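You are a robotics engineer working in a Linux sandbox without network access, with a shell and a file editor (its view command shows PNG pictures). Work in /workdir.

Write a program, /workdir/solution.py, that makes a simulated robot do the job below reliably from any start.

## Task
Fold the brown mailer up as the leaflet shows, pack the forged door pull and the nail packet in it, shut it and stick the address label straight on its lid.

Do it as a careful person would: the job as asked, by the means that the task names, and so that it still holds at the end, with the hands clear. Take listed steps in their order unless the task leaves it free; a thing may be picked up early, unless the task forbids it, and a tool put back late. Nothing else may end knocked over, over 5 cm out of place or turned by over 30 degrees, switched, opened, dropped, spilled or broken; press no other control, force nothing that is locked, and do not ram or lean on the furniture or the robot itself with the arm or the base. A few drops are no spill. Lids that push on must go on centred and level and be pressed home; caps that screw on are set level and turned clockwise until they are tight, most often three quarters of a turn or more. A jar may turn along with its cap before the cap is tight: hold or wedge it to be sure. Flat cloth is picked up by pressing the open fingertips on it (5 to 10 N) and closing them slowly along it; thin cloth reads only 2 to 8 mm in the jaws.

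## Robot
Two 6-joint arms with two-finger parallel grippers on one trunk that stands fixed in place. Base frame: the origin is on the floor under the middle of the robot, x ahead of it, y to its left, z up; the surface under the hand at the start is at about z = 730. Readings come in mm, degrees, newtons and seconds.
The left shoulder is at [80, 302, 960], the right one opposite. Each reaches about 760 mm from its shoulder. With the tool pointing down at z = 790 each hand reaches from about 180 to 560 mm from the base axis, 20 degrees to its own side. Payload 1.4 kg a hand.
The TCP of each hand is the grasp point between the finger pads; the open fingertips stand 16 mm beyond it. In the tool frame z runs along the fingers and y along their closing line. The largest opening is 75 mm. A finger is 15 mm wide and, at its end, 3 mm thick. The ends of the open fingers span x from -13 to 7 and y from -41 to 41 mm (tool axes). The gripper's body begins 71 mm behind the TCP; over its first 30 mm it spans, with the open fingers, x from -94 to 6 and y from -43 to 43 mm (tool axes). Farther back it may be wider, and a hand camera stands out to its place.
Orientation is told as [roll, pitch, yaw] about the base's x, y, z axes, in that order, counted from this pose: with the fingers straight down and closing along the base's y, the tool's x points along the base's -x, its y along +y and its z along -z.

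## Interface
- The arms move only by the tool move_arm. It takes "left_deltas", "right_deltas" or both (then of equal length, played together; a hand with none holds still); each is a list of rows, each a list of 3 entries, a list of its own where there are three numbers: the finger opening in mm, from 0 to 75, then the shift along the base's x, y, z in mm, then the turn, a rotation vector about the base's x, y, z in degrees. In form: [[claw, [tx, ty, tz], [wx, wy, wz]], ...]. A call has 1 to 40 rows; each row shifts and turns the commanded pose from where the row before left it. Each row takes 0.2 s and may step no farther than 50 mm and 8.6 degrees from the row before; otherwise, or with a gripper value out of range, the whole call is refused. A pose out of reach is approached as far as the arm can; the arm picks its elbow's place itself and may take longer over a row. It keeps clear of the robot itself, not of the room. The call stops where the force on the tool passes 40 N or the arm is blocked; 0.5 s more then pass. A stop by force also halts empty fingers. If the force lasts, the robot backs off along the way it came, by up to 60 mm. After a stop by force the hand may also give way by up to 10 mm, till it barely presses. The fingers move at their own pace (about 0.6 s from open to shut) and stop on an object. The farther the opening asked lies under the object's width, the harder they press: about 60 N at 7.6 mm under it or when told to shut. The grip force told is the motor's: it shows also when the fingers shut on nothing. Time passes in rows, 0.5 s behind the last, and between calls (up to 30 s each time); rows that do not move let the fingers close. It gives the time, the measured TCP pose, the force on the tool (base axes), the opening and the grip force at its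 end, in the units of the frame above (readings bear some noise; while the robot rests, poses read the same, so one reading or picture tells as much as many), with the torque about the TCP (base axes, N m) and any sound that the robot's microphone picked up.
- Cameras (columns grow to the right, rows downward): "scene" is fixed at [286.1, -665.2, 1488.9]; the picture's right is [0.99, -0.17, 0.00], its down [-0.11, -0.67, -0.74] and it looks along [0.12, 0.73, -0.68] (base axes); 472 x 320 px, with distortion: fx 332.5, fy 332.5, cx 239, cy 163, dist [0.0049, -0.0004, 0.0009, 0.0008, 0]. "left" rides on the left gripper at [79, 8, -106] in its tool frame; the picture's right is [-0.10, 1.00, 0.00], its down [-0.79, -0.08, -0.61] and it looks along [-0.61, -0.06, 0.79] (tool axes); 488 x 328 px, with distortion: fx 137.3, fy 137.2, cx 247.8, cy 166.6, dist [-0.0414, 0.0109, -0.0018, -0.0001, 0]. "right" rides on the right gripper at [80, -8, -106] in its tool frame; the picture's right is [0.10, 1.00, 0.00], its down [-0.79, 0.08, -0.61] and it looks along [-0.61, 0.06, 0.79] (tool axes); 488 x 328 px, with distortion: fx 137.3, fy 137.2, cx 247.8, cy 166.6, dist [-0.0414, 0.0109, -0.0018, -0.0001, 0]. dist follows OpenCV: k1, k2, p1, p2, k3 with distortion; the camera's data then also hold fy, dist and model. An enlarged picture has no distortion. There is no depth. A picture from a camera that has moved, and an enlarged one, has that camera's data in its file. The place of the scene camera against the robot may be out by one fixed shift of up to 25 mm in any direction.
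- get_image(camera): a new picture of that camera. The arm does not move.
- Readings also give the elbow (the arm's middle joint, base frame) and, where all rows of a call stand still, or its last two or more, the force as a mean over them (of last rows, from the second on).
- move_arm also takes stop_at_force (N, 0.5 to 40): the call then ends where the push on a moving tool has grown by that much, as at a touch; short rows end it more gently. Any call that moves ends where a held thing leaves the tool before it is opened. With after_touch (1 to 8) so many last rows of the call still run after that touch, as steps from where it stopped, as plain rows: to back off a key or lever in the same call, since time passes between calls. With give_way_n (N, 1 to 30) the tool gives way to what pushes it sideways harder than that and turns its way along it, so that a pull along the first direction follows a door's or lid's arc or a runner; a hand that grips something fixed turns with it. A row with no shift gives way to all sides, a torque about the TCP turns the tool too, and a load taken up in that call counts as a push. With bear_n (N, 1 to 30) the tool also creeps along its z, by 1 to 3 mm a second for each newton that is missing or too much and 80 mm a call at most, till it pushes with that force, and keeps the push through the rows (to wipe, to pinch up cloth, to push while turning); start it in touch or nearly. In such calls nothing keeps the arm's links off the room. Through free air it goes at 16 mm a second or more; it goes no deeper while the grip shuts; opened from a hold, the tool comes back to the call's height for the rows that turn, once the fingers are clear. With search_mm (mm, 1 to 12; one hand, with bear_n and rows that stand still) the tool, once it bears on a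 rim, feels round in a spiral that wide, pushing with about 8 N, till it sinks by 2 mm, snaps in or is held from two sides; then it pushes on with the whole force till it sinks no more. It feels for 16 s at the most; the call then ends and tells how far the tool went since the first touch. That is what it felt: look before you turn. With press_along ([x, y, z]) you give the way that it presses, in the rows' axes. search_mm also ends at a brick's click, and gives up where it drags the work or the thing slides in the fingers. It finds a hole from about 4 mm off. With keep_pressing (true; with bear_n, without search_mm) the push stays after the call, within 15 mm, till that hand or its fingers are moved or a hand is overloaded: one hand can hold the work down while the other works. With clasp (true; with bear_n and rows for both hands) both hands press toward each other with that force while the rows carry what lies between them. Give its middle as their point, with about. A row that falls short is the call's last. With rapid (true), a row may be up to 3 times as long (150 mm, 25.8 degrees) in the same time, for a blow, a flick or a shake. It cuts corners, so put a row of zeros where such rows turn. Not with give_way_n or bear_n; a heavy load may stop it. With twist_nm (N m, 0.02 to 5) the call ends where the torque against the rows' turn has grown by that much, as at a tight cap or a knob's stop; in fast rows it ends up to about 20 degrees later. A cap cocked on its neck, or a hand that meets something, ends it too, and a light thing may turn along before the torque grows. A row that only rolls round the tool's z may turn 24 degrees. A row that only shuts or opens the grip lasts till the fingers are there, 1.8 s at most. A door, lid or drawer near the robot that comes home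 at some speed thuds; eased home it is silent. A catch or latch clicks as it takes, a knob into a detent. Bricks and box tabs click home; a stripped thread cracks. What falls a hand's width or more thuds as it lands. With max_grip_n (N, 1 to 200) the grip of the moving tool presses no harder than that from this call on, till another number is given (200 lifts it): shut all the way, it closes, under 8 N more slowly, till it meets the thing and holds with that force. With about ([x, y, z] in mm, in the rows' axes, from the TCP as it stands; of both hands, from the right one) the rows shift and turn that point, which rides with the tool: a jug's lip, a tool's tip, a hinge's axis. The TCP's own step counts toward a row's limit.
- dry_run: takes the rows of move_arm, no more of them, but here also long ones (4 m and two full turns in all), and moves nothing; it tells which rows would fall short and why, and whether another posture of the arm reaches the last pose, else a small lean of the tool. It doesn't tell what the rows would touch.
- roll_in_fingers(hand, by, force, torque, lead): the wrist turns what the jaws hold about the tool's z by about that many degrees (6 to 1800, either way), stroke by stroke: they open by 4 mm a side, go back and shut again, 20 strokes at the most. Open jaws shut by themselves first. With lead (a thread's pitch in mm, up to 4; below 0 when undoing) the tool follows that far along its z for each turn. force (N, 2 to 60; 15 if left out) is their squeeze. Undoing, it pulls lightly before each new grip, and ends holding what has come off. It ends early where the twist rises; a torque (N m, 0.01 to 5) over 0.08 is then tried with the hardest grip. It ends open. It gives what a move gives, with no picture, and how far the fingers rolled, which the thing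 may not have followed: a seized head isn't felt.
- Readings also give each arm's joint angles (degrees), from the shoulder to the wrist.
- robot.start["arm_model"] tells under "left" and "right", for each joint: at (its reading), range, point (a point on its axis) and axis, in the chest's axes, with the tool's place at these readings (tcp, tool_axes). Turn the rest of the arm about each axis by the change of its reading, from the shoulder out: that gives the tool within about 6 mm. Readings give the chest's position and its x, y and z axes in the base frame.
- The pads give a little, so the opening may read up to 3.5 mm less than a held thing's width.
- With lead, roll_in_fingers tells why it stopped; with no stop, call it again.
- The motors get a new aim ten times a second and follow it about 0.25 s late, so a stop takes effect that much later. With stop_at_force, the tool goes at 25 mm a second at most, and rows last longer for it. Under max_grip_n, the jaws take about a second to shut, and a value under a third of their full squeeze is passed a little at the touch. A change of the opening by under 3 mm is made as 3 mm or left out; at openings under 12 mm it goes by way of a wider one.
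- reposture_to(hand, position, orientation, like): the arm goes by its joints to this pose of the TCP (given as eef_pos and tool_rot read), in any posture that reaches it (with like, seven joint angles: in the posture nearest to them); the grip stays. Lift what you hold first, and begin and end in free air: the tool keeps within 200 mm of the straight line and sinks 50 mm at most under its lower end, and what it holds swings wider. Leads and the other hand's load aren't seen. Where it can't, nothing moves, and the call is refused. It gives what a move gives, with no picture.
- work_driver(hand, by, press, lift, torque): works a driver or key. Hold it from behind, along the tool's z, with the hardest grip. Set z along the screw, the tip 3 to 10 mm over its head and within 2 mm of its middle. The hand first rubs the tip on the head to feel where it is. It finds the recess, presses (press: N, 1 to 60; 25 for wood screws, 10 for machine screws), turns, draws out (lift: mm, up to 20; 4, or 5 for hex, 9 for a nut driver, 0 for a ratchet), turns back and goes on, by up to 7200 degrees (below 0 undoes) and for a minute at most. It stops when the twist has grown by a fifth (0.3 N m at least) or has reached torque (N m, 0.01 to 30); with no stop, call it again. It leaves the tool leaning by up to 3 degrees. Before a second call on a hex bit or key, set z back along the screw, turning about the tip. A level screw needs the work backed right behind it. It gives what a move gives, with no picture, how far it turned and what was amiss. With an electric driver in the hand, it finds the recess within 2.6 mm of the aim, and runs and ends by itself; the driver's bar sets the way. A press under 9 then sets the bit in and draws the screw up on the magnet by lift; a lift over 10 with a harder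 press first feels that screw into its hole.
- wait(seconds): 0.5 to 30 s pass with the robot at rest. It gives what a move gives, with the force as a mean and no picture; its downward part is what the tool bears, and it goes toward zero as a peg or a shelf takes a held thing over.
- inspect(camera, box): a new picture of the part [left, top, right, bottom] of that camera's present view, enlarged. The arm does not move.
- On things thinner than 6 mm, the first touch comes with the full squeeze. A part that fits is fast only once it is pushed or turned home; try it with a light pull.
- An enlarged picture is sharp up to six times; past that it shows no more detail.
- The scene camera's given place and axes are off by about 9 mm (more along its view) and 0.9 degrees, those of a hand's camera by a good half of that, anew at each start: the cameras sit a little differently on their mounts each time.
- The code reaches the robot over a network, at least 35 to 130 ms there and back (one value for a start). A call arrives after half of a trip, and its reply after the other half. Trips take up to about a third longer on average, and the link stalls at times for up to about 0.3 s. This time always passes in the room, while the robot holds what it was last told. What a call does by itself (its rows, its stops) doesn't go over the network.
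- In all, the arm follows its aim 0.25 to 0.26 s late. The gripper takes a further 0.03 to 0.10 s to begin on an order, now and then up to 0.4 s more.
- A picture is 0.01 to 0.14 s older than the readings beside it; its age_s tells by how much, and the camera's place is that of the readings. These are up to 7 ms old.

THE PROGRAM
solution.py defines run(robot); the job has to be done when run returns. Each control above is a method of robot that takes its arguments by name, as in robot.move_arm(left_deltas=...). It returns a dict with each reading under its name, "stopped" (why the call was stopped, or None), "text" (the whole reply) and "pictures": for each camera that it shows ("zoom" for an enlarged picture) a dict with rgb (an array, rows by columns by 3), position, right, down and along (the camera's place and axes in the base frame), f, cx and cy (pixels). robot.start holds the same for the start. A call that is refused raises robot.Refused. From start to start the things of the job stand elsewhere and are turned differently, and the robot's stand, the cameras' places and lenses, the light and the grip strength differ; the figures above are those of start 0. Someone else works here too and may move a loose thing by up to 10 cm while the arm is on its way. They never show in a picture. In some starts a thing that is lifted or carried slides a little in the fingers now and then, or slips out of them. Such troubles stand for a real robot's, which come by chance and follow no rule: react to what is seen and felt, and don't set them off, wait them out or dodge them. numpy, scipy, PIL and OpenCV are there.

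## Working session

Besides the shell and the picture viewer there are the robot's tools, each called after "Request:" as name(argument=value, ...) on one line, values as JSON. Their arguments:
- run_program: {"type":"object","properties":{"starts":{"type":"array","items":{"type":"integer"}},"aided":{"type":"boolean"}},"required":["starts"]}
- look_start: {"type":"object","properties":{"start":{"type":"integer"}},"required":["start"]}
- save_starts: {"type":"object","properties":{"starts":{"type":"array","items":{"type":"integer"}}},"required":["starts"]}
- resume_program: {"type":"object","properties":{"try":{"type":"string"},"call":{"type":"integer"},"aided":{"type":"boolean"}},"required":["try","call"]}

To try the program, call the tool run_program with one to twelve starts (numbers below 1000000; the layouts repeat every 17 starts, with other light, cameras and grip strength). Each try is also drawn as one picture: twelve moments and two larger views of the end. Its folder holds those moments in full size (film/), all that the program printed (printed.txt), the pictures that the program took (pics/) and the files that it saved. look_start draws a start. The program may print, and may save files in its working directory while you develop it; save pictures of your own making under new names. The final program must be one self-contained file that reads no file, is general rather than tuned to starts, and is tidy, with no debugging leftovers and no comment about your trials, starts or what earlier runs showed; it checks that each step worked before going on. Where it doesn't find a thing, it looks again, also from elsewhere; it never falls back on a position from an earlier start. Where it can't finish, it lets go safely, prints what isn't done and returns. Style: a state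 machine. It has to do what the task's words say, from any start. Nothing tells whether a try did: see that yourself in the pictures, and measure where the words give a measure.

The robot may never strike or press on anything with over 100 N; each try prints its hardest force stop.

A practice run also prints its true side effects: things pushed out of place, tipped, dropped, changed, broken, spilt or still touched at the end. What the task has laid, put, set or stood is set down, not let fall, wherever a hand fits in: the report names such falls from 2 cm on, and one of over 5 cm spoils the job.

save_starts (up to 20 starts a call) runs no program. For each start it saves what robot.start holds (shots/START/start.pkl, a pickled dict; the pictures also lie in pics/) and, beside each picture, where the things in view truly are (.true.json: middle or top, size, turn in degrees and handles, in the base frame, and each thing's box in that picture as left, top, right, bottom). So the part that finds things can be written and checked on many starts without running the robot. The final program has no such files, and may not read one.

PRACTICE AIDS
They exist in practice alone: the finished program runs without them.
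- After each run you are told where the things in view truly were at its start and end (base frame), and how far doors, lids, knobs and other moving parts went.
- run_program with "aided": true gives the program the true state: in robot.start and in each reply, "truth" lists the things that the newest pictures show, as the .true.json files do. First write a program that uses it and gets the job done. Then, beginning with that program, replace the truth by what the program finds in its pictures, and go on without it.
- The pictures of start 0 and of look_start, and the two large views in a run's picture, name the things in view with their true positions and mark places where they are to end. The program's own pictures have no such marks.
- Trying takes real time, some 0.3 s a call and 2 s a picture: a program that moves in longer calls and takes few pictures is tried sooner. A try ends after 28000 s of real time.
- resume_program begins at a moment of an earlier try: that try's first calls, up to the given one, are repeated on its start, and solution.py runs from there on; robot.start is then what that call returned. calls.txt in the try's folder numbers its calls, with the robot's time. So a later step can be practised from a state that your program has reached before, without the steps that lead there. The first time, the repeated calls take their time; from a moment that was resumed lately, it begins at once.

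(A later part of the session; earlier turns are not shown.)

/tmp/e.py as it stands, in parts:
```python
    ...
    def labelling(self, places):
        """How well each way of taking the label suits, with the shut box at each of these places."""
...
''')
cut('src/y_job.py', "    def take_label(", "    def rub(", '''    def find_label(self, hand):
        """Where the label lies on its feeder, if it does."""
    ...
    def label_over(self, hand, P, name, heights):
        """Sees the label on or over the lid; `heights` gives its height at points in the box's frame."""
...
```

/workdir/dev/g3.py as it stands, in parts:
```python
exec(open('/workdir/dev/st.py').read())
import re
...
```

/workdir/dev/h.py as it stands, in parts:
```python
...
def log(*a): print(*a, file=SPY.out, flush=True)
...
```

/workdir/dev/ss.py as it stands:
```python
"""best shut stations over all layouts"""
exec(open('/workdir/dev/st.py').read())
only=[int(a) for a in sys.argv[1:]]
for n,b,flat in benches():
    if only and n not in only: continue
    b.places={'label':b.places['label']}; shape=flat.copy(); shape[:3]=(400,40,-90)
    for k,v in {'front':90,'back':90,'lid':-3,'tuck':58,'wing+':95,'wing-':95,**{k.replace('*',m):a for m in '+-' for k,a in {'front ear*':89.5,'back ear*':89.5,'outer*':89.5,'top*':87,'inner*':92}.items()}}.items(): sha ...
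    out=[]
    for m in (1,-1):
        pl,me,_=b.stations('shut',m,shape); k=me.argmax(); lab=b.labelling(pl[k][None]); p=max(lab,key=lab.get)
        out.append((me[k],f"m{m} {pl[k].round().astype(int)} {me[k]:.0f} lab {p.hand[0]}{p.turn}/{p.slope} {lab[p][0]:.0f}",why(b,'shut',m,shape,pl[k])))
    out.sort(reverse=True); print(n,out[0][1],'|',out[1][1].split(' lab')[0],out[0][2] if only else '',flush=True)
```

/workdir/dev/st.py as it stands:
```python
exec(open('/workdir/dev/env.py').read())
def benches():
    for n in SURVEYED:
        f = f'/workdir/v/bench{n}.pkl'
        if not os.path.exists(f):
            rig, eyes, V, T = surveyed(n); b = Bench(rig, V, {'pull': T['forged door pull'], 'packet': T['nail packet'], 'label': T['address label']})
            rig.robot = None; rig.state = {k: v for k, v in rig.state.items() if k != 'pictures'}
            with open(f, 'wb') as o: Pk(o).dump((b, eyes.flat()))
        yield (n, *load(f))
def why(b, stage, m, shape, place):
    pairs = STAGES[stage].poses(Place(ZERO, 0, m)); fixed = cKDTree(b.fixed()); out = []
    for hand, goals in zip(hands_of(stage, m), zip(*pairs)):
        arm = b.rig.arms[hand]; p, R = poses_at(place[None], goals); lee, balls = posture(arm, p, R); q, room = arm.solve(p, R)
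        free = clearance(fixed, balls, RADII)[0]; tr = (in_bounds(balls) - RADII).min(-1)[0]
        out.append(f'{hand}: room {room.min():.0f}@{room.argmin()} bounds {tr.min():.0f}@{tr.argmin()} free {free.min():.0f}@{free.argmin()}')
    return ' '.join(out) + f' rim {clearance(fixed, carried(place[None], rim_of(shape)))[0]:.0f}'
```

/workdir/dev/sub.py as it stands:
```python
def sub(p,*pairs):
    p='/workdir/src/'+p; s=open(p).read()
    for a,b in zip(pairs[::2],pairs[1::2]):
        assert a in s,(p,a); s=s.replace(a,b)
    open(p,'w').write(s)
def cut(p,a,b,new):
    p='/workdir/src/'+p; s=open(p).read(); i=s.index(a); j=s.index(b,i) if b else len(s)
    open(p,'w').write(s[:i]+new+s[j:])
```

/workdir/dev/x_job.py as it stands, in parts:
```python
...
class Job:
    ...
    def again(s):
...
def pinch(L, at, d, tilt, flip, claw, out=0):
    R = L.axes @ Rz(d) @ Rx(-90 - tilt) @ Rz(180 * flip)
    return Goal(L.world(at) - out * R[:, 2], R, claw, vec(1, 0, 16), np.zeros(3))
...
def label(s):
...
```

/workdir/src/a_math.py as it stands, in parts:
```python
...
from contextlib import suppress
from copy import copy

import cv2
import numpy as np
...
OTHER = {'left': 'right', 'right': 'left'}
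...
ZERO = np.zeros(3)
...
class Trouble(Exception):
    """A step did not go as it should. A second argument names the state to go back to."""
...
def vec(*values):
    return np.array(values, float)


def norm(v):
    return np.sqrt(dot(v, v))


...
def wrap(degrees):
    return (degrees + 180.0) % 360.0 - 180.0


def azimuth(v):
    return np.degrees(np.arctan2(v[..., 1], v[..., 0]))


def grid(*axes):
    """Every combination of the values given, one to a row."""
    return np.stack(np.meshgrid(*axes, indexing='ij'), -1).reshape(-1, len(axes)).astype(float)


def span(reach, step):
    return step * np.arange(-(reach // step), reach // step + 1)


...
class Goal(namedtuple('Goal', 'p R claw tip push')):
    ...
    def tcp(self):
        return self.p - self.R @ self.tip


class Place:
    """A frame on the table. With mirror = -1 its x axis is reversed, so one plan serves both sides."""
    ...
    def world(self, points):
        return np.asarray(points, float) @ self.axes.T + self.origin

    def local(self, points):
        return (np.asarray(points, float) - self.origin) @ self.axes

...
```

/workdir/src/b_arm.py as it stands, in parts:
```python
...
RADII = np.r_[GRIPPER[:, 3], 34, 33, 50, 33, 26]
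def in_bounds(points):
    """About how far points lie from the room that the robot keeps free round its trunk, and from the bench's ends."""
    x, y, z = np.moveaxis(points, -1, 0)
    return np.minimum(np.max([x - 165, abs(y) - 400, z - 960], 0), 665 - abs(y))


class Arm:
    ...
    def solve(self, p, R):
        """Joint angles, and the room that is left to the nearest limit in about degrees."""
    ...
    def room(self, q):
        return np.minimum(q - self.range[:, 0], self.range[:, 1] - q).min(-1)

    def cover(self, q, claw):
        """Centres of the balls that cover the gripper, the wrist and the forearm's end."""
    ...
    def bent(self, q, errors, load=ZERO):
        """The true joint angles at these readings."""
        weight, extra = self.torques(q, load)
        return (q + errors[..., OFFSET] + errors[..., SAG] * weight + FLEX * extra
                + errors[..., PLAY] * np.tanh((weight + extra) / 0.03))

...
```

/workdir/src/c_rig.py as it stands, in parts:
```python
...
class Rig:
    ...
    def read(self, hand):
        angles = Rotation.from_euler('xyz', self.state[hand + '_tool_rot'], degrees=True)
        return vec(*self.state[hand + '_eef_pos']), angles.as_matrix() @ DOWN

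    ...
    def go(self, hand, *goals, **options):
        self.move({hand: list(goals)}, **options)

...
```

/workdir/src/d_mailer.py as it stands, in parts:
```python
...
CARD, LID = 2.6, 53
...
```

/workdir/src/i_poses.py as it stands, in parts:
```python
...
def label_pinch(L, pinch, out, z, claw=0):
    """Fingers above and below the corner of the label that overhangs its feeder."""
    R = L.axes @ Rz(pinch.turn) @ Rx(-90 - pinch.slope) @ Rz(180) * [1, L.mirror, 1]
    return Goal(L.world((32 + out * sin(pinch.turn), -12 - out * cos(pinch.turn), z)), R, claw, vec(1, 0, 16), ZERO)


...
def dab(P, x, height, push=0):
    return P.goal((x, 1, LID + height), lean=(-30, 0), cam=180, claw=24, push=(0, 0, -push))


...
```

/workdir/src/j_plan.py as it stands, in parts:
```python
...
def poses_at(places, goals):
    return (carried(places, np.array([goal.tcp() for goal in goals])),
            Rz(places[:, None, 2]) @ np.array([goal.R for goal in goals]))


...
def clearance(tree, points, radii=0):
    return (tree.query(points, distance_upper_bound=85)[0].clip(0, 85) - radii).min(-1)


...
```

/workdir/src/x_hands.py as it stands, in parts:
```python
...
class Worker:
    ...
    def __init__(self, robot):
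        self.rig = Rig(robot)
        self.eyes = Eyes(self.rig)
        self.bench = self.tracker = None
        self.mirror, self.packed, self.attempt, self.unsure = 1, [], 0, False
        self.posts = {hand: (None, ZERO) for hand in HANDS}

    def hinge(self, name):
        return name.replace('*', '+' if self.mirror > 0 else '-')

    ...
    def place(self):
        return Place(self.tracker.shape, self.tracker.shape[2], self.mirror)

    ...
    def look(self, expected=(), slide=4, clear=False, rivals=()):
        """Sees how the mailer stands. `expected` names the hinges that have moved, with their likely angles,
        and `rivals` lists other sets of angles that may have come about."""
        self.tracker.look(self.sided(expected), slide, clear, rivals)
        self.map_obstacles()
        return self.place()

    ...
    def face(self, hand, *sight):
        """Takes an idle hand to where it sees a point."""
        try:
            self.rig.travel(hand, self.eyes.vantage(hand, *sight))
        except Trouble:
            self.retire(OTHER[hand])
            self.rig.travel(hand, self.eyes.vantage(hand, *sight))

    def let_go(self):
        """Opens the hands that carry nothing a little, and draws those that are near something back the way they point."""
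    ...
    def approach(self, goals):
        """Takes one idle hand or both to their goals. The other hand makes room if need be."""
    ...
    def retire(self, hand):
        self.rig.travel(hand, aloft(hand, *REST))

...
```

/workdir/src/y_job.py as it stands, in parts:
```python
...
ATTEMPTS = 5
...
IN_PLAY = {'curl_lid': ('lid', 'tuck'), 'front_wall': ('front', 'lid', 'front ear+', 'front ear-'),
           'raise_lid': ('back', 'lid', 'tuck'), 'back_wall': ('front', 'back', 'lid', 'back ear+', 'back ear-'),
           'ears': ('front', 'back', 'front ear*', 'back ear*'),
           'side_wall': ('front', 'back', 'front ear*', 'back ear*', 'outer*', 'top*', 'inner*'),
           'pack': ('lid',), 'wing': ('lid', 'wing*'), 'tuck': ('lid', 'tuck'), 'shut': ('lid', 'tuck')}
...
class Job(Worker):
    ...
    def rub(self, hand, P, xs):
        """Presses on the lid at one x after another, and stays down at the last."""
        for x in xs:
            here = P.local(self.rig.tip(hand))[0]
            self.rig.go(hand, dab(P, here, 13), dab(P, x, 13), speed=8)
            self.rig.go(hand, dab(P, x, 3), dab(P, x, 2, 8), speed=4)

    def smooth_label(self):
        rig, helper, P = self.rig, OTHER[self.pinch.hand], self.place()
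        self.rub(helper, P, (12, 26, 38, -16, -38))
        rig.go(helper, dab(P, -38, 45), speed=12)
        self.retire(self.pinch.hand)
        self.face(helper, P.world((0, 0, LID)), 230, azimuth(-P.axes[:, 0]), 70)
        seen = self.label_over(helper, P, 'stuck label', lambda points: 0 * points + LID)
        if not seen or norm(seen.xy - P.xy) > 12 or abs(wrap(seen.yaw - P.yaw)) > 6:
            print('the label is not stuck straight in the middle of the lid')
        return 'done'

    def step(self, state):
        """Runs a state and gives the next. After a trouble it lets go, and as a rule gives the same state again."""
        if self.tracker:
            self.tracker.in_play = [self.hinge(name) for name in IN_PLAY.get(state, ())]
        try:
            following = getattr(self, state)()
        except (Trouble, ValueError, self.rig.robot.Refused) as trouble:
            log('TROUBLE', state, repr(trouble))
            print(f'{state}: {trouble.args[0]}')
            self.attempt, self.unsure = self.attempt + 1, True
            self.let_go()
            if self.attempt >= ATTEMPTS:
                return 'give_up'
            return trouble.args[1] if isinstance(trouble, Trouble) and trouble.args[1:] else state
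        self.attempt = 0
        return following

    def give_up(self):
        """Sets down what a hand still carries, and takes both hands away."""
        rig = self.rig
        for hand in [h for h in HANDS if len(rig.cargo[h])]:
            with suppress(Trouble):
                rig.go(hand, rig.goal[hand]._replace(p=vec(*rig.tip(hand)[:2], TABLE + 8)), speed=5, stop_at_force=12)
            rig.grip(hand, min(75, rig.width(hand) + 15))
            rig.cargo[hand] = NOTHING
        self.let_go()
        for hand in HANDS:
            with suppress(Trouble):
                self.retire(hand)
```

```bash
cd /workdir; export OMP_NUM_THREADS=1; sed -i "s#'src/#'#g" /tmp/e.py; cat >> /tmp/e.py <<'E'
sub('a_math.py', "from copy import copy\n", "from copy import copy\nfrom itertools import product\n")
cut('y_job.py', "    def smooth_label(", "    def give_up(", '''    def smooth_label(self):
        helper, P = OTHER[self.pinch.hand], self.place()
        if self.attempt:
            self.approach({helper: dab(P, 12, 40)})
        self.rub(helper, P, (12, 26, 38, -16, -38))
        self.rig.go(helper, dab(P, -38, 45), speed=12)
        return 'check_label'

    def check_label(self):
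        helper, P = OTHER[self.pinch.hand], self.place()
        self.retire(self.pinch.hand)
        self.face(helper, P.world((0, 0, LID)), 230, azimuth(-P.axes[:, 0]) + (0, 50, -50)[self.attempt % 3], 70)
        P = self.look(slide=8)
        seen = self.label_over(helper, P, 'stuck label', lambda points: 0 * points + LID)
        if not seen or norm(seen.xy - P.xy) > 12 or abs(wrap(seen.yaw - P.yaw)) > 6:
            raise Trouble('the label is not seen straight in the middle of the lid')
        return 'done'

    def step(self, state):
        """Runs a state and gives the next. After a trouble it lets go, and as a rule gives the same state again.
        The attempts are counted anew only where the job has got farther than before."""
        if self.tracker:
            self.tracker.in_play = [self.hinge(name) for name in IN_PLAY.get(state, ())]
        try:
            following = getattr(self, state)()
        except (Trouble, ValueError, self.rig.robot.Refused) as trouble:
            log('TROUBLE', state, repr(trouble))
            print(f'{state}: {trouble.args[0]}')
            self.attempt, self.unsure = self.attempt + 1, True
            self.let_go()
            if self.attempt >= ATTEMPTS:
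                return 'give_up'
            return trouble.args[1] if isinstance(trouble, Trouble) and trouble.args[1:] else state
        mark = state, following, self.mirror, len(self.packed)
        if mark not in self.reached:
            self.reached.add(mark)
            self.attempt = 0
        return following

''')
sub('x_hands.py', "        self.mirror, self.packed, self.attempt, self.unsure = 1, [], 0, False\n", "        self.mirror, self.packed, self.attempt, self.reached, self.unsure = 1, [], 0, set(), False\n")
E
python3 /tmp/e.py; sed -n 23,288p src/y_job.py
```

```text
    def survey(self):
        rig, eyes, views, scenes = self.rig, self.eyes, [], [self.eyes.take('scene')]
        unseen = grid(np.arange(150, 800, 20), span(600, 20), [0])
        unseen[:, 2] = TABLE + np.maximum(np.where(unseen[:, 1] < -40, 80, 35), 2 * (unseen[:, 0] - 540)).clip(0, 330)
        rig.obstacles = cKDTree(unseen)
        rig.travel('right', aloft('right', *SURVEY[1]))
        for hand in HANDS:
            for pose in SURVEY:
                rig.travel(hand, aloft(hand, *pose).shifted(15 * self.attempt * UP))
                views.append(eyes.take(hand))
            scenes.append(eyes.take('scene'))
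        if not eyes.calibrate(views + scenes, 3):
            raise Trouble('the flat blank is not found')
        views = [eyes.locate(view) for view in views]
        places = {name: seek(views, name, *WHOLE_BENCH) for name in (*PACKING, 'label')}
        for name, place in places.items():
            if not place:
                raise Trouble(f'the {name} is not found')
        self.bench, self.tracker = Bench(rig, views, places), Tracker(eyes)
        return 'curl_lid'

    def curl_lid(self):
        """Lifts the lid's edge by friction. The set that this leaves in its fold lets the blank be rocked."""
        rig, (front, back) = self.rig, self.station('walls', 1, -1)
        P, push = self.place(), (21, 27, 16)[self.attempt % 3]
        self.approach({front: lid_root(P, 50), back: lid_edge(P, 0, 12).shifted(50 * UP)})
        P = self.look()
        rig.press({front: lid_root(P, 2)}, 24)
        rig.press({back: lid_edge(P, 0, 7)}, 8)
        against = lid_edge(P, 0, push=push)
        rig.go(back, against._replace(push=against.push + rig.goal[back].push), speed=3)
        rig.go(back, against, lid_edge(P, 3, push=push), speed=0.8)
        rig.go(back, *[lid_edge(P, angle, push=push) for angle in range(9, 55, 9)], speed=7)
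        rig.go(back, lid_edge(P, 52, 30), lid_edge(P, 52, 80), speed=15)
        rig.go(front, lid_root(P, 50))
        self.watch({'lid': 10})
        if self.angle('lid') < 8:
            raise Trouble('the lid has not lifted')
        return 'front_wall'

    def front_wall(self):
        rig, (front, back) = self.rig, hands_of('walls', self.mirror)
        P = self.watch()
        if self.angle('front') < 45:
            self.approach({front: at_front(P, -128, 38), back: poke(P, 170, 80, 10)})
            rig.press({back: poke(P, 170, 2, 10)}, 14)
            rig.go(front, at_front(P, -118, 8), at_front(P, -76, 7), speed=10)
            rig.go(back, poke(P, 170, 50, 10), poke(P, 22, 60, 40, x=BESIDE), speed=20)
            rig.press({back: poke(P, 22, 2, 40, x=BESIDE)}, 22)
            P = self.look({'front': 19, 'back': 6})
            rig.follow(front, [on_wall(P, -1, 30, angle, 55, BESIDE) for angle in (25, 38, 50, 62)], every=1)
        else:
            self.approach({front: at_front(P, -105, 60), back: poke(P, 22, 60, 40, x=BESIDE)})
            rig.press({back: poke(P, 22, 2, 40, x=BESIDE)}, 22)
            rig.go(front, at_front(P, -100, 20), on_wall(P, -1, 32, self.angle('front') - 15, 50, BESIDE))
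        P = self.crease(front, 'front', BESIDE)
        rig.go(front, on_wall(P, -1, 40, 140, 25, BESIDE), on_wall(P, -1, 40, 115, 35, BESIDE), poke(P, -70, 50, -45, x=BESIDE),
               poke(P, -90, 80, -45, x=BESIDE), speed=10)
        rig.go(back, poke(P, 25, 20, 40, x=BESIDE), poke(P, 90, 110, 40, x=BESIDE))
        self.watch({'front': 91, 'front ear+': -39, 'front ear-': -39})
        if self.angle('front') < 15:
            raise Trouble('no finger has got under the front wall', 'curl_lid')
        if self.angle('front') < 84:
            raise Trouble('the front wall does not stay upright')
        return 'raise_lid'

    def crease(self, hand, wall, x):
        """Folds a long wall far over and holds it there, so that it springs back to upright."""
        sense, P = 1 if wall == 'back' else -1, self.place()
        self.rig.follow(hand, [on_wall(P, sense, *step, x) for step in (
            (32, 76, 50), (33, 90, 47), (35, 105, 42), (37, 120, 35), (39, 132, 28), (40, 140, 24))], limit=22, every=1, again=1)
        P = self.look({wall: 138} if sense < 0 else {wall: 120}, 4 if sense < 0 else 8)
        self.rig.follow(hand, [on_wall(P, sense, 41, angle, 23, x) for angle in (140, 148, 156, 162, 164, 164)],
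                        speed=4, limit=25, every=1, pause=1.5, onward=True)
        self.rig.wait(8)
        return P

    def raise_lid(self):
        """Pulls the lid and the back wall up by the tuck flap, which gives the back wall's fold a first set."""
        rig, (front, back) = self.rig, hands_of('walls', self.mirror)
        P = self.watch()
        self.approach({front: poke(P, 5, 80, -20), back: tuck_edge(P, 268, 70, 35, 50)})
        rig.press({front: poke(P, 5, 2, -20)}, 25)
        rig.go(back, tuck_edge(P, 266, 30, 35, 50), tuck_edge(P, 262, 7, 38, 50), tuck_edge(P, 238, 6, 45, 50), speed=10)
        rig.goal[back] = rig.goal[back]._replace(tip=vec(1, 0, 16))
        if not 1 < rig.grip(back, 0) < 6:
            raise Trouble('the tuck flap is not in the jaws')
        length = norm(P.local(rig.tip(back))[1:] - (208, 16))
        rig.go(back, *[lid_raised(P, angle, length, 12) for angle in (12, *range(20, 91, 10))], speed=12)
        rig.wait(3)
        rig.go(back, lid_raised(P, 70, length))
        rig.grip(back, 50)
        rig.go(back, tuck_edge(P, 150, 200, 25, 50))
        rig.go(front, poke(P, 2, 15, -20), poke(P, -20, 80, -24))
        self.watch({'back': 40, 'lid': 19, 'tuck': 7}, 6)
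        if self.angle('back') < 22:
            raise Trouble('the back wall has not risen')
        return 'back_wall'

    def back_wall(self):
        rig, (front, back) = self.rig, hands_of('walls', self.mirror)
        P = self.watch()
        self.approach({front: poke(P, 5, 80, -20), back: poke(P, 215, 70, 50)})
        rig.press({front: poke(P, 5, 2, -20)}, 25)
        rig.go(back, poke(P, 160, 25, 55), poke(P, 100, 14, 55), speed=20)
        rig.follow(back, [on_wall(P, 1, 36, angle, 55) for angle in (40, 55, 70, 85)])
        rig.follow(back, [on_wall(P, 1, 40, *step) for step in ((100, 50), (112, 48), (124, 45), (134, 42))],
                   limit=22, again=1)
        rig.wait(4)
        rig.go(back, *[on_wall(P, 1, 40, *step) for step in ((110, 48), (85, 50), (58, 52))], speed=12)
        rig.go(front, poke(P, 2, 15, -22), poke(P, -22, 75, -28), poke(P, -75, 75, -30), speed=20)
        P = self.look({'back': 66, 'lid': -3})
        rig.go(front, poke(P, -75, 30, -32))
        rig.press({front: poke(P, -59, 0, -32)}, 18)
        P = self.crease(back, 'back', 0)
        rig.go(back, *[on_wall(P, 1, *step) for step in ((42, 145, 25), (40, 125, 40), (38, 105, 50))],
               poke(P, 80, 35, 50), speed=10)
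        rig.move({back: [poke(P, 130, 30, 55), poke(P, 170, 45, 52)],
                  front: [poke(P, -64, 10, -32), poke(P, -90, 50, -30)]}, speed=20)
        self.watch({'back': 90, 'lid': -3, 'back ear+': -23, 'back ear-': -23}, 6)
        if self.angle('back') < 83:
            raise Trouble('the back wall does not stay upright')
        self.mirror = -1
        return 'ears'

    def hold_box(self, hand, z=14, claw=44, push=12):
        """Takes the front wall, sets it upright and holds the box down by it."""
        P = self.place()
        self.take_wall(hand, P, z, claw, wall=self.angle('front'))
        self.rig.go(hand, clamp(P, z, wall=91), clamp(P, z, push=push, wall=91), speed=5, spin=3)
        return self.look({'front': 90})

    def ears(self):
        rig, (work, hold) = self.rig, self.station('side', self.mirror)
        P = self.hold_box(hold)
        for wall, sense in (('front', -1), ('back', 1)):
            stand, start = self.angle(wall), self.angle(wall + ' ear*') - 22
            if start > 55:
                continue
            ear = lambda angle, radius=38: on_ear(P, wall, stand, angle, radius)
            if sense < 0:
                rig.travel(work, ear(start).shifted(70 * UP))
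            else:
                rig.travel(work, by_ear(P, wall, (175, 60, 90)))
                rig.go(work, ear(start + 15, 75).shifted(8 * UP), ear(start, 55))
            rig.go(work, ear(start))
            rig.follow(work, [ear(angle) for angle in [*np.arange(start + 25, 50, 22), 65, 85]], every=3)
            rig.follow(work, [ear(angle) for angle in (100, 115, 130, 145)], again=1)
            rig.wait(9)
            rig.go(work, *[ear(angle) for angle in (120, 100, 75, 55)], by_ear(P, wall, (140, 25 * sense, 25)), speed=12)
            rig.go(work, by_ear(P, wall, (165, 25 * sense, 110)))
            P = self.look({wall + ' ear*': 85})
        self.leave_wall(hold, P, 14, 44)
        self.watch({'back': 87, 'front ear*': 87, 'back ear*': 83})
        if min(self.angle('front ear*'), self.angle('back ear*')) < 70:
            raise Trouble('an ear does not stay in')
        return 'side_wall'

    def side_wall(self):
        rig, (work, hold) = self.rig, self.station('side', self.mirror)
        P = self.hold_box(hold)
        rig.travel(work, on_side(P, 215, 45, 45, 0, -12))
        rig.go(hold, clamp(P, wall=86, lean=-33).shifted(22 * UP), speed=10)
        rig.go(work, on_side(P, 205, 12, 50, 0, -12), on_side(P, 172, 10, 55, 0, -12), speed=10)
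        rig.go(hold, clamp(P, wall=91), clamp(P, push=15, wall=91), speed=6, spin=3)
        P = self.look({'outer*': 13}, 6)
        rig.follow(work, [on_side(P, *arc(88.2, 1, 84, angle, 4), 50) for angle in (20, 35, 50, 65, 78, 90)])

        def over(angle, lean):
            return on_side(P, 86 - 30 * sin(angle) + 4 * cos(angle), 54 + 30 * cos(angle) + 2 * sin(angle), lean, 54)

        rig.go(work, over(0, 45), speed=4)
        rig.follow(work, [over(*step) for step in ((20, 42), (40, 38), (60, 34), (80, 30))])
        rig.follow(work, [over(95, 24), over(110, 18)])
        rig.go(work, on_side(P, 56, 34, 8, 54), on_side(P, 60, 18, 0, 50), speed=4)
        P = self.look({'outer*': 90, 'top*': 98, 'inner*': 42, 'front ear*': 90, 'back ear*': 90})
        clicks = rig.clicks
        rig.go(work, astride_side(P, 11, 32), speed=3)
        rig.go(work, astride_side(P, 10, 22), astride_side(P, 13, 0), astride_side(P, 15, 0), speed=2)
        rig.wait(8)
        rig.go(work, astride_side(P, 14, 0), speed=1, max_grip_n=8)
        rig.wait(1)
        for z, push in ((11, 10), (8, 15), (6, 18)):
            rig.go(work, astride_side(P, z, 0, push), speed=1)
        rig.go(work, astride_side(P, 7, 0), speed=1, max_grip_n=3)
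        rig.wait(1)
        rig.grip(work, 40)
        rig.go(work, astride_side(P, 25, 40), astride_side(P, 68, 40), speed=10, max_grip_n=200)
        rig.go(work, on_side_top(P, 75))
        rig.go(work, on_side_top(P, 61), speed=5)
        rig.go(work, on_side_top(P, 56, 6), on_side_top(P, 55, 14), on_side_top(P, 55, 22), speed=2)
        rig.go(work, on_side_top(P, 80), speed=10)
        self.leave_wall(hold, P, 14, 44)
        if rig.clicks == clicks:
            raise Trouble('the side wall has not clicked home')
        self.tracker.lock(self.sided(CLICKED))
        self.mirror = -self.mirror
        return 'ears' if self.mirror > 0 else 'pack'

    def pack(self):
        name = next(name for name in PACKING if name not in self.packed)
        if self.attempt:
            self.watch()
        else:
            self.station('wing', self.mirror)
        for _ in range(4):
            slot = Place(self.place().world((0, PACKING[name].y, 0)), self.place().yaw)
            hand = self.transfer(name, lambda: slot)
            place = self.bench.places[name]
            place = self.in_box(place) and self.seek_in_box(hand, name) or place
            if (abs(slot.local(place.origin)[:2]) < PACKING[name].slack).all() and abs(sin(place.yaw - slot.yaw)) < 0.15:
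                del self.bench.places[name]
                self.packed.append(name)
                return 'pack' if len(self.packed) < len(PACKING) else 'wing'
        raise Trouble(f'the {name} does not get to its place in the box')

    def wing(self):
        rig, (work, hold) = self.rig, self.station('wing', self.mirror)
        P = self.hold_box(hold, 28, 34, 10)
        lid, wing = self.lid_lean(), self.angle('wing*')
        if wing < 45:
            rig.travel(work, wing_grip(P, lid, wing, 44, 50))
            rig.go(work, wing_grip(P, lid, wing, 44), speed=12)
            if not 1 < rig.grip(work, 0) < 6:
                raise Trouble('the wing is not in the jaws')
            rig.go(work, *[wing_grip(P, -4, angle, 0) for angle in (20, 40, 60, 80, 100, 118)], speed=10)
            rig.wait(5)
            rig.go(work, *[wing_grip(P, -4, angle, 0) for angle in (100, 80, 68)], speed=10)
            rig.grip(work, 24)
            rig.go(work, wing_grip(P, -4, 68, 24, 36), speed=15)
            P = self.look({'wing*': 65, 'lid': -4})
            lid = self.lid_lean()
            rig.go(work, wing_clip(P, lid, 135, 36, 9))
        else:
            rig.travel(work, wing_clip(P, lid, 135, 36, 9))
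        rig.go(work, wing_clip(P, lid, 100, 36, 9), wing_clip(P, lid, 72, 36, 9), speed=8)
        rig.go(work, wing_clip(P, lid, 66, 28, 2), wing_clip(P, lid, 46, 26, 2), speed=5)
        rig.go(work, wing_clip(P, lid, 44, 12, 2), speed=2)
        rig.wait(4)
        rig.go(work, *[wing_clip(P, lid, *step) for step in ((44, 28, 4), (70, 34, 7), (135, 40, 9))], speed=8)
        self.leave_wall(hold, P, 28, 34)
        self.watch({'wing*': 95, 'lid': lid})
        if self.angle('wing*') < 88:
            raise Trouble('a wing does not stay in')
        self.mirror = -self.mirror
        return 'wing' if self.mirror > 0 else 'tuck'

    def tuck(self):
        rig, (work, hold) = self.rig, self.station('tuck', 1, -1)
        P = self.hold_box(hold, 28, 34, 10)
        lid, tuck = self.lid_lean(), self.angle('tuck')
        rig.travel(work, tuck_grip(P, lid, tuck, 44, aside=90))
        rig.go(work, tuck_grip(P, lid, tuck, 44), speed=12)
        if not 1 < rig.grip(work, 0) < 6:
            raise Trouble('the tuck flap is not in the jaws')
        steps = (-8, 30), (-14, 60), (-20, 80), (-26, 100), (-29, 114)
        rig.go(work, *[tuck_grip(P, *step, 0) for step in steps if step[1] > tuck], speed=10)
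        rig.wait(7)
        rig.go(work, tuck_grip(P, -21, 88, 0), tuck_grip(P, -14, 66, 0), speed=10)
        rig.grip(work, 24)
        rig.go(work, tuck_grip(P, -14, 66, 24, 60), speed=15)
        self.leave_wall(hold, P, 28, 34)
        self.watch({'tuck': 62, 'lid': -11})
        if self.angle('tuck') < 48:
            raise Trouble('the tuck flap does not stay bent')
        return 'shut'
```

```bash
cd /workdir; export OMP_NUM_THREADS=1; TRUTH=0 ./b | grep -v T0; sed -i "s/b.places={'label':b.places\['label'\]};/b.places={'label':b.places['label']}; b.pinches=b.best_pinches();/; s#{p.hand\[0\]}{p.turn}/{p.slope}#{p.hand[0]}{p.mirror*-SIDE[p.hand]:+d} r{p.roll} t{p.turn} s{p.slope} y{p.y} own {b.pinches[p]:.0f}#" dev/ss.py; time python3 dev/ss.py
```

```text
0 m-1 [387  40 267] 13 lab l+1 r180 t55 s12 y-11 own 7 7 | m1 [387  40 -95] 13 
1 m-1 [380  40 270] 8 lab l+1 r180 t75 s22 y-16 own 2 2 | m1 [387  27 -90] 8 
2 m-1 [380  40 270] 10 lab l+1 r180 t75 s12 y-16 own 4 4 | m1 [387  27 -90] 10 
3 m-1 [380  40 270] 2 lab r-1 r0 t115 s12 y-16 own -4 -4 | m1 [387  27 -90] 1 
4 m-1 [380  40 270] 11 lab l+1 r180 t65 s17 y-11 own 6 6 | m1 [380  33 -90] 11 
5 m1 [387  40 -95] 13 lab l+1 r180 t55 s12 y-11 own 7 7 | m-1 [380  53 265] 13 
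6 m-1 [380  40 270] 13 lab r+1 r180 t65 s12 y-16 own 7 7 | m1 [380  33 -90] 12 
7 m-1 [380  40 270] 10 lab l+1 r180 t75 s12 y-16 own 4 4 | m1 [387  27 -90] 10 
8 m1 [373  33 -98] 12 lab l+1 r180 t55 s12 y-11 own 7 7 | m-1 [340  93 254] 11 
10 m-1 [380  40 270] 13 lab l+1 r180 t65 s12 y-16 own 7 7 | m1 [380  33 -90] 12 
11 m-1 [387  40 267] 13 lab l+1 r180 t55 s12 y-11 own 7 7 | m1 [387  40 -95] 13 
12 m-1 [380  33 273] -1 lab r+1 r180 t55 s27 y-11 own -6 -6 | m1 [380  27 -87] -1 
13 m-1 [387  40 267] 13 lab l+1 r180 t55 s12 y-11 own 7 7 | m1 [387  40 -95] 13 
14 m1 [367  60 -93] 9 lab l+1 r180 t75 s17 y-16 own 4 4 | m-1 [367 140 257] 8 
15 m-1 [387  40 267] 13 lab l+1 r180 t55 s12 y-11 own 7 7 | m1 [387  40 -95] 13 
16 m-1 [380  40 270] 12 lab l+1 r180 t65 s17 y-16 own 6 6 | m1 [380  33 -90] 12 
real	2m42.805s
user	2m39.313s
sys	0m1.254s
```

```bash
cd /workdir; export OMP_NUM_THREADS=1; cat > dev/ls.py <<'E'
exec(open('/workdir/dev/st.py').read())
for n,b,flat in benches():
    if n not in [int(a) for a in sys.argv[1:]]: continue
    b.pinches=b.best_pinches(); lab=b.labelling(vec(380,40,-90)[None]); label=b.places['label']; print(n,label.xy.round(),round(label.yaw))
    feeder = cKDTree(np.r_[b.furniture, label.world(grid(span(60, 6), range(2, 120, 6), range(0, 76, 6)))])
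    for p in list(b.pinches)[::-1][:6]:
        L=Place(label.xy,label.yaw,p.mirror); arm=b.rig.arms[p.hand]
        goals=[label_pinch(L,p,*s) for s in ((0, 74), (30, 74), (36, 95), (8, 105))]
        pp,R=poses_at(ZERO[None],goals); q,room=arm.solve(pp,R); read=2*q-arm.bent(q,arm.errors); balls=arm.cover(read,26)
        x,y,z=L.local(goals[0].tcp()+FINGERS@goals[0].R.T).T
        print('  ',*p,f'own {b.pinches[p]:.0f} all {lab[p][0]:.0f} room',np.minimum(room,arm.room(read))[0].round(),'trunk',(in_bounds(balls)-RADII).min(-1)[0].round(),'feeder',clearance(feeder,arm.cover(q,26)[...,10:,:],RADII[10:])[0].round(),'past',round(np.max([abs(x)-60,1-y,z-75],0).min()))
E
python3 dev/ls.py 3 12 1
```

```text
1 [ 398. -314.] -60
   right 1 180 25 17 -11 own 5 all -36 room [13. 15. 15. 14.] trunk [72. 51. 45. 68.] feeder [35. 35. 35. 35.] past 11
   right 1 180 35 22 -11 own 3 all -29 room [20. 21. 16. 21.] trunk [76. 40. 33. 66.] feeder [35. 35. 35. 35.] past 11
   left -1 180 75 22 -16 own 2 all 2 room [18. 18. 17. 18.] trunk [24. 18. 16. 31.] feeder [35. 35. 35. 35.] past 4
   left -1 0 105 12 -16 own 1 all -68 room [25. 25. 25. 25.] trunk [26. 22. 19. 22.] feeder [35. 35. 35. 35.] past 4
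   left -1 180 85 12 -16 own 0 all 0 room [24. 24. 24. 24.] trunk [42. 28. 24. 37.] feeder [35. 35. 35. 35.] past 0
   right -1 180 85 17 -16 own -0 all -43 room [15. 16. 16. 15.] trunk [40. 22. 18. 35.] feeder [35. 35. 35. 35.] past 0
3 [ 297. -395.] -69
   right -1 0 115 12 -16 own -4 all -4 room [12. 15. 11. 13.] trunk [19. 21. 22. 20.] feeder [35. 35. 35. 35.] past -1
   right -1 0 110 12 -16 own -5 all -5 room [10. 13. 14. 11.] trunk [10. 10. 10. 10.] feeder [35. 35. 35. 35.] past 1
   right -1 0 105 12 -16 own -8 all -8 room [ 7. 12. 13.  8.] trunk [ 3. -1. -1.  2.] feeder [35. 35. 35. 35.] past 4
   right 1 0 25 12 -11 own -8 all -58 room [2. 7. 8. 4.] trunk [-2. -2. -7.  2.] feeder [35. 35. 35. 35.] past 12
   left -1 180 110 17 -11 own -12 all -12 room [27. 37. 37. 35.] trunk [19. 18. 17. 18.] feeder [24. 35. 35. 35.] past -12
   left -1 0 115 12 -16 own -13 all -58 room [23. 22. 22. 22.] trunk [ 1.  3.  2. -0.] feeder [35. 35. 35. 35.] past -1
12 [ 291. -330.] -73
   right 1 0 55 17 -11 own -4 all -39 room [ 8. 10.  6.  9.] trunk [ 3.  6. -0.  1.] feeder [35. 35. 35. 35.] past 9
   right 1 180 55 27 -11 own -6 all -11 room [21. 14. 10. 14.] trunk [ 4.  8.  1. 12.] feeder [35. 35. 35. 35.] past 9
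   right -1 0 105 12 -16 own -7 all -7 room [14.  9.  5.  8.] trunk [ 1. -0. -0.  1.] feeder [35. 35. 35. 35.] past 4
   right -1 0 110 17 -16 own -8 all -8 room [13. 10.  6.  9.] trunk [10. 11. 11. 10.] feeder [35. 35. 35. 35.] past 1
   right 1 0 65 22 -11 own -8 all -31 room [7. 7. 3. 7.] trunk [19.  1. -7. 19.] feeder [35. 35. 35. 35.] past 9
   right 1 180 65 27 -11 own -9 all -9 room [12.  6.  2.  6.] trunk [23.  9.  2. 31.] feeder [35. 35. 35. 35.] past 4
```

```bash
cd /workdir; sed -i 's#(pinch.slope - 12) \*\* 2 / 35#(pinch.slope - 12) ** 2 / 25#' src/j_plan.py; TRUTH=0 ./b | grep -v T0; sed -n 91,100p dev/h.py | cut -c1-250; df -h /workdir | tail -1
```

```text
        save(job, state)
    except Exception as e:
        t = ''.join(traceback.format_exception(e)[-3:]) if not isinstance(e, Trouble) else f'TROUBLE #{spy.n} {state}: {e} {[(f.name, f.lineno - JOB0) for f in traceback.extract_tb(e.__traceback__) if JOB0 < f.lineno < JOB1]}'
        print(t); log(t)
    finally:
        print(f'{state} @{spy.n} cpu {time.process_time() - T0:.0f} wall {time.time() - w0:.0f}'); pickle.dump(spy.log, open('log.pkl', 'wb')); pickle.dump(spy.moves, open('moves.pkl', 'wb')); pickle.dump(spy.looks, open('looks.pkl', 'wb'))
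/dev/vda        252G  3.3G   78G   4% /
```

Request:
run_program(starts=[18,37,21,27,28,46,30,33,34,36,41,31], aided=true)

```text
start 18: the program ran to its end; ended at 1749 s after 831 calls; force stops 1, the hardest at 40 N; side effects: none; picture: runs/097_start18/film.png
truly, at the start (base frame, mm): brown mailer middle [318.0, 23.0, 731.0], turned -88.0 degrees; forged door pull middle [439.0, 332.0, 744.0], turned 76.0 degrees; brown mailer inside top [322.0, 24.0, 733.0], turned -88.0 degrees; nail packet middle [279.0, 332.0, 739.0], turned -167.0 degrees; address label middle [395.0, -313.0, 805.0], turned -60.0 degrees; brown mailer right front ear middle [243.0, -87.0, 731.0], turned to -0.0 degrees (shut 90.0, open 0.0); brown mailer front wall middle [238.0, 21.0, 731.0], turned to 0.0 degrees (shut 90.0, open 0.0); brown mailer right outer wall middle [321.0, -90.0, 731.0], turned to -0.0 degrees (shut 90.0, open 0.0); brown mailer right wall top middle [322.0, -119.0, 731.0], turned to 0.0 degrees (shut 90.0, open 0.0); brown mailer right inner wall middle [323.0, -148.0, 731.0], turned to 0.0 degrees (shut 90.0, open 0.0); brown mailer right back ear middle [399.0, -82.0, 731.0], turned to 0.0 degrees (shut 90.0, open 0.0); brown mailer back wall middle [397.0, 26.0, 731.0], turned to -0.0 degrees (shut 90.0, open 0.0); brown mailer left front ear middle [236.0, 129.0, 731.0], turned to -0.0 degrees (shut 90.0, open 0.0); brown mailer left outer wall middle [314.0, 137.0, 731.0], turned to -0.0 degrees (shut 90.0, open 0.0); brown mailer left inner wall middle [312.0, 195.0, 731.0], turned to 0.0 degrees (shut 90.0, open 0.0); brown mailer left wall top middle [313.0, 166.0, 731.0], turned to 0.0 degrees (shut 90.0, open 0.0)
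truly, at the end (base frame, mm): brown mailer middle [368.0, 42.0, 731.0], turned -89.0 degrees; forged door pull middle [346.0, 45.0, 747.0], turned -89.0 degrees; brown mailer inside top [372.0, 42.0, 733.0], turned -89.0 degrees; address label middle [364.0, 44.0, 782.0], turned -92.0 degrees; brown mailer lid middle [368.0, 42.0, 780.0], turned to 91.5 degrees (shut 90.0, open 0.0); brown mailer front wall middle [313.0, 42.0, 757.0], turned to 89.4 degrees (shut 90.0, open 0.0); brown mailer tuck flap middle [316.0, 42.0, 756.0], turned to 88.0 degrees (shut 90.0, open 0.0); brown mailer left wall top middle [367.0, 128.0, 783.0], turned to 80.8 degrees (shut 90.0, open 0.0); brown mailer right wall top middle [368.0, -43.0, 783.0], turned to 80.6 degrees (shut 90.0, open 0.0); brown mailer left lid wing middle [367.0, 118.0, 762.0], turned to 95.1 degrees (shut 90.0, open 0.0); brown mailer right lid wing middle [369.0, -33.0, 762.0], turned to 93.8 degrees (shut 90.0, open 0.0); brown mailer left inner wall middle [367.0, 124.0, 759.0], turned to 98.3 degrees (shut 90.0, open 0.0); brown mailer right inner wall middle [368.0, -39.0, 759.0], turned to 98.4 degrees (shut 90.0, open 0.0); brown mailer back wall middle [421.0, 43.0, 757.0], turned to 91.0 degrees (shut 90.0, open 0.0); brown mailer left outer wall middle [367.0, 131.0, 757.0], turned to 89.5 degrees (shut 90.0, open 0.0); brown mailer right outer wall middle [368.0, -46.0, 757.0], turned to 89.5 degrees (shut 90.0, open 0.0)
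truly, parts that move: brown mailer right front ear turns from 90 (shut) to 0 (open) degrees: -0 at the start, -73.1 to 145.9 on the way, 89.5 at the end; brown mailer front wall turns from 90 (shut) to 0 (open) degrees: 0 at the start, 0 to 159.1 on the way, 89.4 at the end; brown mailer right outer wall turns from 90 (shut) to 0 (open) degrees: -0 at the start, -0.1 to 90.5 on the way, 89.5 at the end; brown mailer right wall top turns from 90 (shut) to 0 (open) degrees: 0 at the start, -0.3 to 99.5 on the way, 80.6 at the end; brown mailer right inner wall turns from 90 (shut) to 0 (open) degrees: 0 at the start, 0 to 107.3 on the way, 98.4 at the end; brown mailer right back ear turns from 90 (shut) to 0 (open) degrees: 0 at the start, -66.5 to 139.5 on the way, 89.5 at the end; brown mailer back wall turns from 90 (shut) to 0 (open) degrees: -0 at the start, -0.7 to 158.6 on the way, 91 at the end; brown mailer left front ear turns from 90 (shut) to 0 (open) degrees: -0 at the start, -73.1 to 149 on the way, 89.5 at the end
raise_lid: stopped in row 5 (right hand): the force on the tool passed its limit at 40 N (the readings are from after the stop); the commanded pose is now the measured one
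shut: right hand out of reach, approached as far as the arm can
done @831 cpu 533 wall 3426

start 37: the program ran to its end; ended at 1798 s after 845 calls; force stops 0; side effects: none; picture: runs/097_start37/film.png
truly, at the start (base frame, mm): brown mailer middle [288.0, 43.0, 731.0], turned -64.0 degrees; forged door pull middle [370.0, 337.0, 744.0], turned -66.0 degrees; brown mailer inside top [291.0, 45.0, 733.0], turned -64.0 degrees; nail packet middle [246.0, 305.0, 739.0], turned -113.0 degrees; address label middle [319.0, -396.0, 805.0], turned -69.0 degrees; brown mailer right front ear middle [265.0, -88.0, 731.0], turned to -0.0 degrees (shut 90.0, open 0.0); brown mailer right outer wall middle [338.0, -59.0, 731.0], turned to -0.0 degrees (shut 90.0, open 0.0); brown mailer right wall top middle [350.0, -85.0, 731.0], turned to 0.0 degrees (shut 90.0, open 0.0); brown mailer right inner wall middle [362.0, -111.0, 731.0], turned to 0.0 degrees (shut 90.0, open 0.0); brown mailer front wall middle [216.0, 9.0, 731.0], turned to 0.0 degrees (shut 90.0, open 0.0); brown mailer left back ear middle [311.0, 175.0, 731.0], turned to 0.0 degrees (shut 90.0, open 0.0); brown mailer left lid wing middle [389.0, 198.0, 731.0], turned to 0.0 degrees (shut 90.0, open 0.0); brown mailer left inner wall middle [213.0, 197.0, 731.0], turned to 0.0 degrees (shut 90.0, open 0.0); brown mailer left wall top middle [225.0, 172.0, 731.0], turned to 0.0 degrees (shut 90.0, open 0.0); brown mailer right back ear middle [405.0, -20.0, 731.0], turned to 0.0 degrees (shut 90.0, open 0.0); brown mailer left outer wall middle [238.0, 146.0, 731.0], turned to -0.0 degrees (shut 90.0, open 0.0)
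truly, at the end (base frame, mm): brown mailer middle [374.0, 47.0, 731.0], turned -90.0 degrees; forged door pull middle [352.0, 53.0, 747.0], turned 90.0 degrees; address label middle [369.0, 44.0, 782.0], turned 92.0 degrees; brown mailer lid middle [374.0, 47.0, 780.0], turned to 91.4 degrees (shut 90.0, open 0.0); brown mailer front wall middle [319.0, 47.0, 757.0], turned to 89.3 degrees (shut 90.0, open 0.0); brown mailer tuck flap middle [322.0, 46.0, 756.0], turned to 88.1 degrees (shut 90.0, open 0.0); brown mailer right wall top middle [374.0, -39.0, 782.0], turned to 92.3 degrees (shut 90.0, open 0.0); brown mailer left wall top middle [373.0, 132.0, 783.0], turned to 80.8 degrees (shut 90.0, open 0.0); brown mailer right lid wing middle [374.0, -28.0, 762.0], turned to 96.8 degrees (shut 90.0, open 0.0); brown mailer left lid wing middle [374.0, 121.0, 762.0], turned to 97.9 degrees (shut 90.0, open 0.0); brown mailer right inner wall middle [374.0, -35.0, 757.0], turned to 86.9 degrees (shut 90.0, open 0.0); brown mailer back wall middle [427.0, 47.0, 757.0], turned to 91.1 degrees (shut 90.0, open 0.0); brown mailer right outer wall middle [374.0, -42.0, 757.0], turned to 89.5 degrees (shut 90.0, open 0.0); brown mailer left inner wall middle [373.0, 128.0, 759.0], turned to 98.3 degrees (shut 90.0, open 0.0); brown mailer left outer wall middle [373.0, 135.0, 757.0], turned to 89.5 degrees (shut 90.0, open 0.0); label feeder middle [376.0, -374.0, 767.0], turned -69.0 degrees
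truly, parts that move: brown mailer right front ear turns from 90 (shut) to 0 (open) degrees: -0 at the start, -71.4 to 148.1 on the way, 89.5 at the end; brown mailer right outer wall turns from 90 (shut) to 0 (open) degrees: -0 at the start, -0.1 to 90.5 on the way, 89.5 at the end; brown mailer right wall top turns from 90 (shut) to 0 (open) degrees: 0 at the start, -0.1 to 99.5 on the way, 92.3 at the end; brown mailer right inner wall turns from 90 (shut) to 0 (open) degrees: 0 at the start, 0 to 105.5 on the way, 86.9 at the end; brown mailer front wall turns from 90 (shut) to 0 (open) degrees: 0 at the start, -0.1 to 158.6 on the way, 89.3 at the end; brown mailer left back ear turns from 90 (shut) to 0 (open) degrees: 0 at the start, -37.4 to 138.4 on the way, 89.5 at the end; brown mailer left lid wing turns from 90 (shut) to 0 (open) degrees: 0 at the start, -1.2 to 168.2 on the way, 97.9 at the end; brown mailer left inner wall turns from 90 (shut) to 0 (open) degrees: 0 at the start, 0 to 112.3 on the way, 98.3 at the end
pack: stopped in row 1 (left hand): the held thing left the tool; the commanded pose is now the measured one
pack: stopped in row 6 (left hand): the held thing left the tool; the commanded pose is now the measured one
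done @845 cpu 507 wall 3415

start 21: the program ran to its end; ended at 1729 s after 762 calls; force stops 0; side effects: pc label is still touched; picture: runs/097_start21/film.png
truly, at the start (base frame, mm): brown mailer middle [369.0, 25.0, 731.0], turned 23.0 degrees; forged door pull middle [491.0, 333.0, 744.0], turned 137.0 degrees; brown mailer inside top [367.0, 29.0, 733.0], turned 23.0 degrees; nail packet middle [337.0, 338.0, 739.0], turned -90.0 degrees; address label middle [462.0, -334.0, 805.0], turned -55.0 degrees; brown mailer left front ear middle [300.0, -89.0, 731.0], turned to -0.0 degrees (shut 90.0, open 0.0); brown mailer tuck flap middle [278.0, 239.0, 731.0], turned to -0.0 degrees (shut 90.0, open 0.0); brown mailer lid middle [307.0, 170.0, 731.0], turned to -0.0 degrees (shut 90.0, open 0.0); brown mailer right lid wing middle [394.0, 209.0, 731.0], turned to 0.0 degrees (shut 90.0, open 0.0); brown mailer front wall middle [400.0, -47.0, 731.0], turned to 0.0 degrees (shut 90.0, open 0.0); brown mailer left outer wall middle [264.0, -19.0, 731.0], turned to -0.0 degrees (shut 90.0, open 0.0); brown mailer left wall top middle [238.0, -31.0, 731.0], turned to 0.0 degrees (shut 90.0, open 0.0); brown mailer left inner wall middle [212.0, -42.0, 731.0], turned to 0.0 degrees (shut 90.0, open 0.0); brown mailer back wall middle [338.0, 99.0, 731.0], turned to -0.0 degrees (shut 90.0, open 0.0); brown mailer left lid wing middle [219.0, 134.0, 731.0], turned to 0.0 degrees (shut 90.0, open 0.0); brown mailer right back ear middle [438.0, 140.0, 731.0], turned to 0.0 degrees (shut 90.0, open 0.0)
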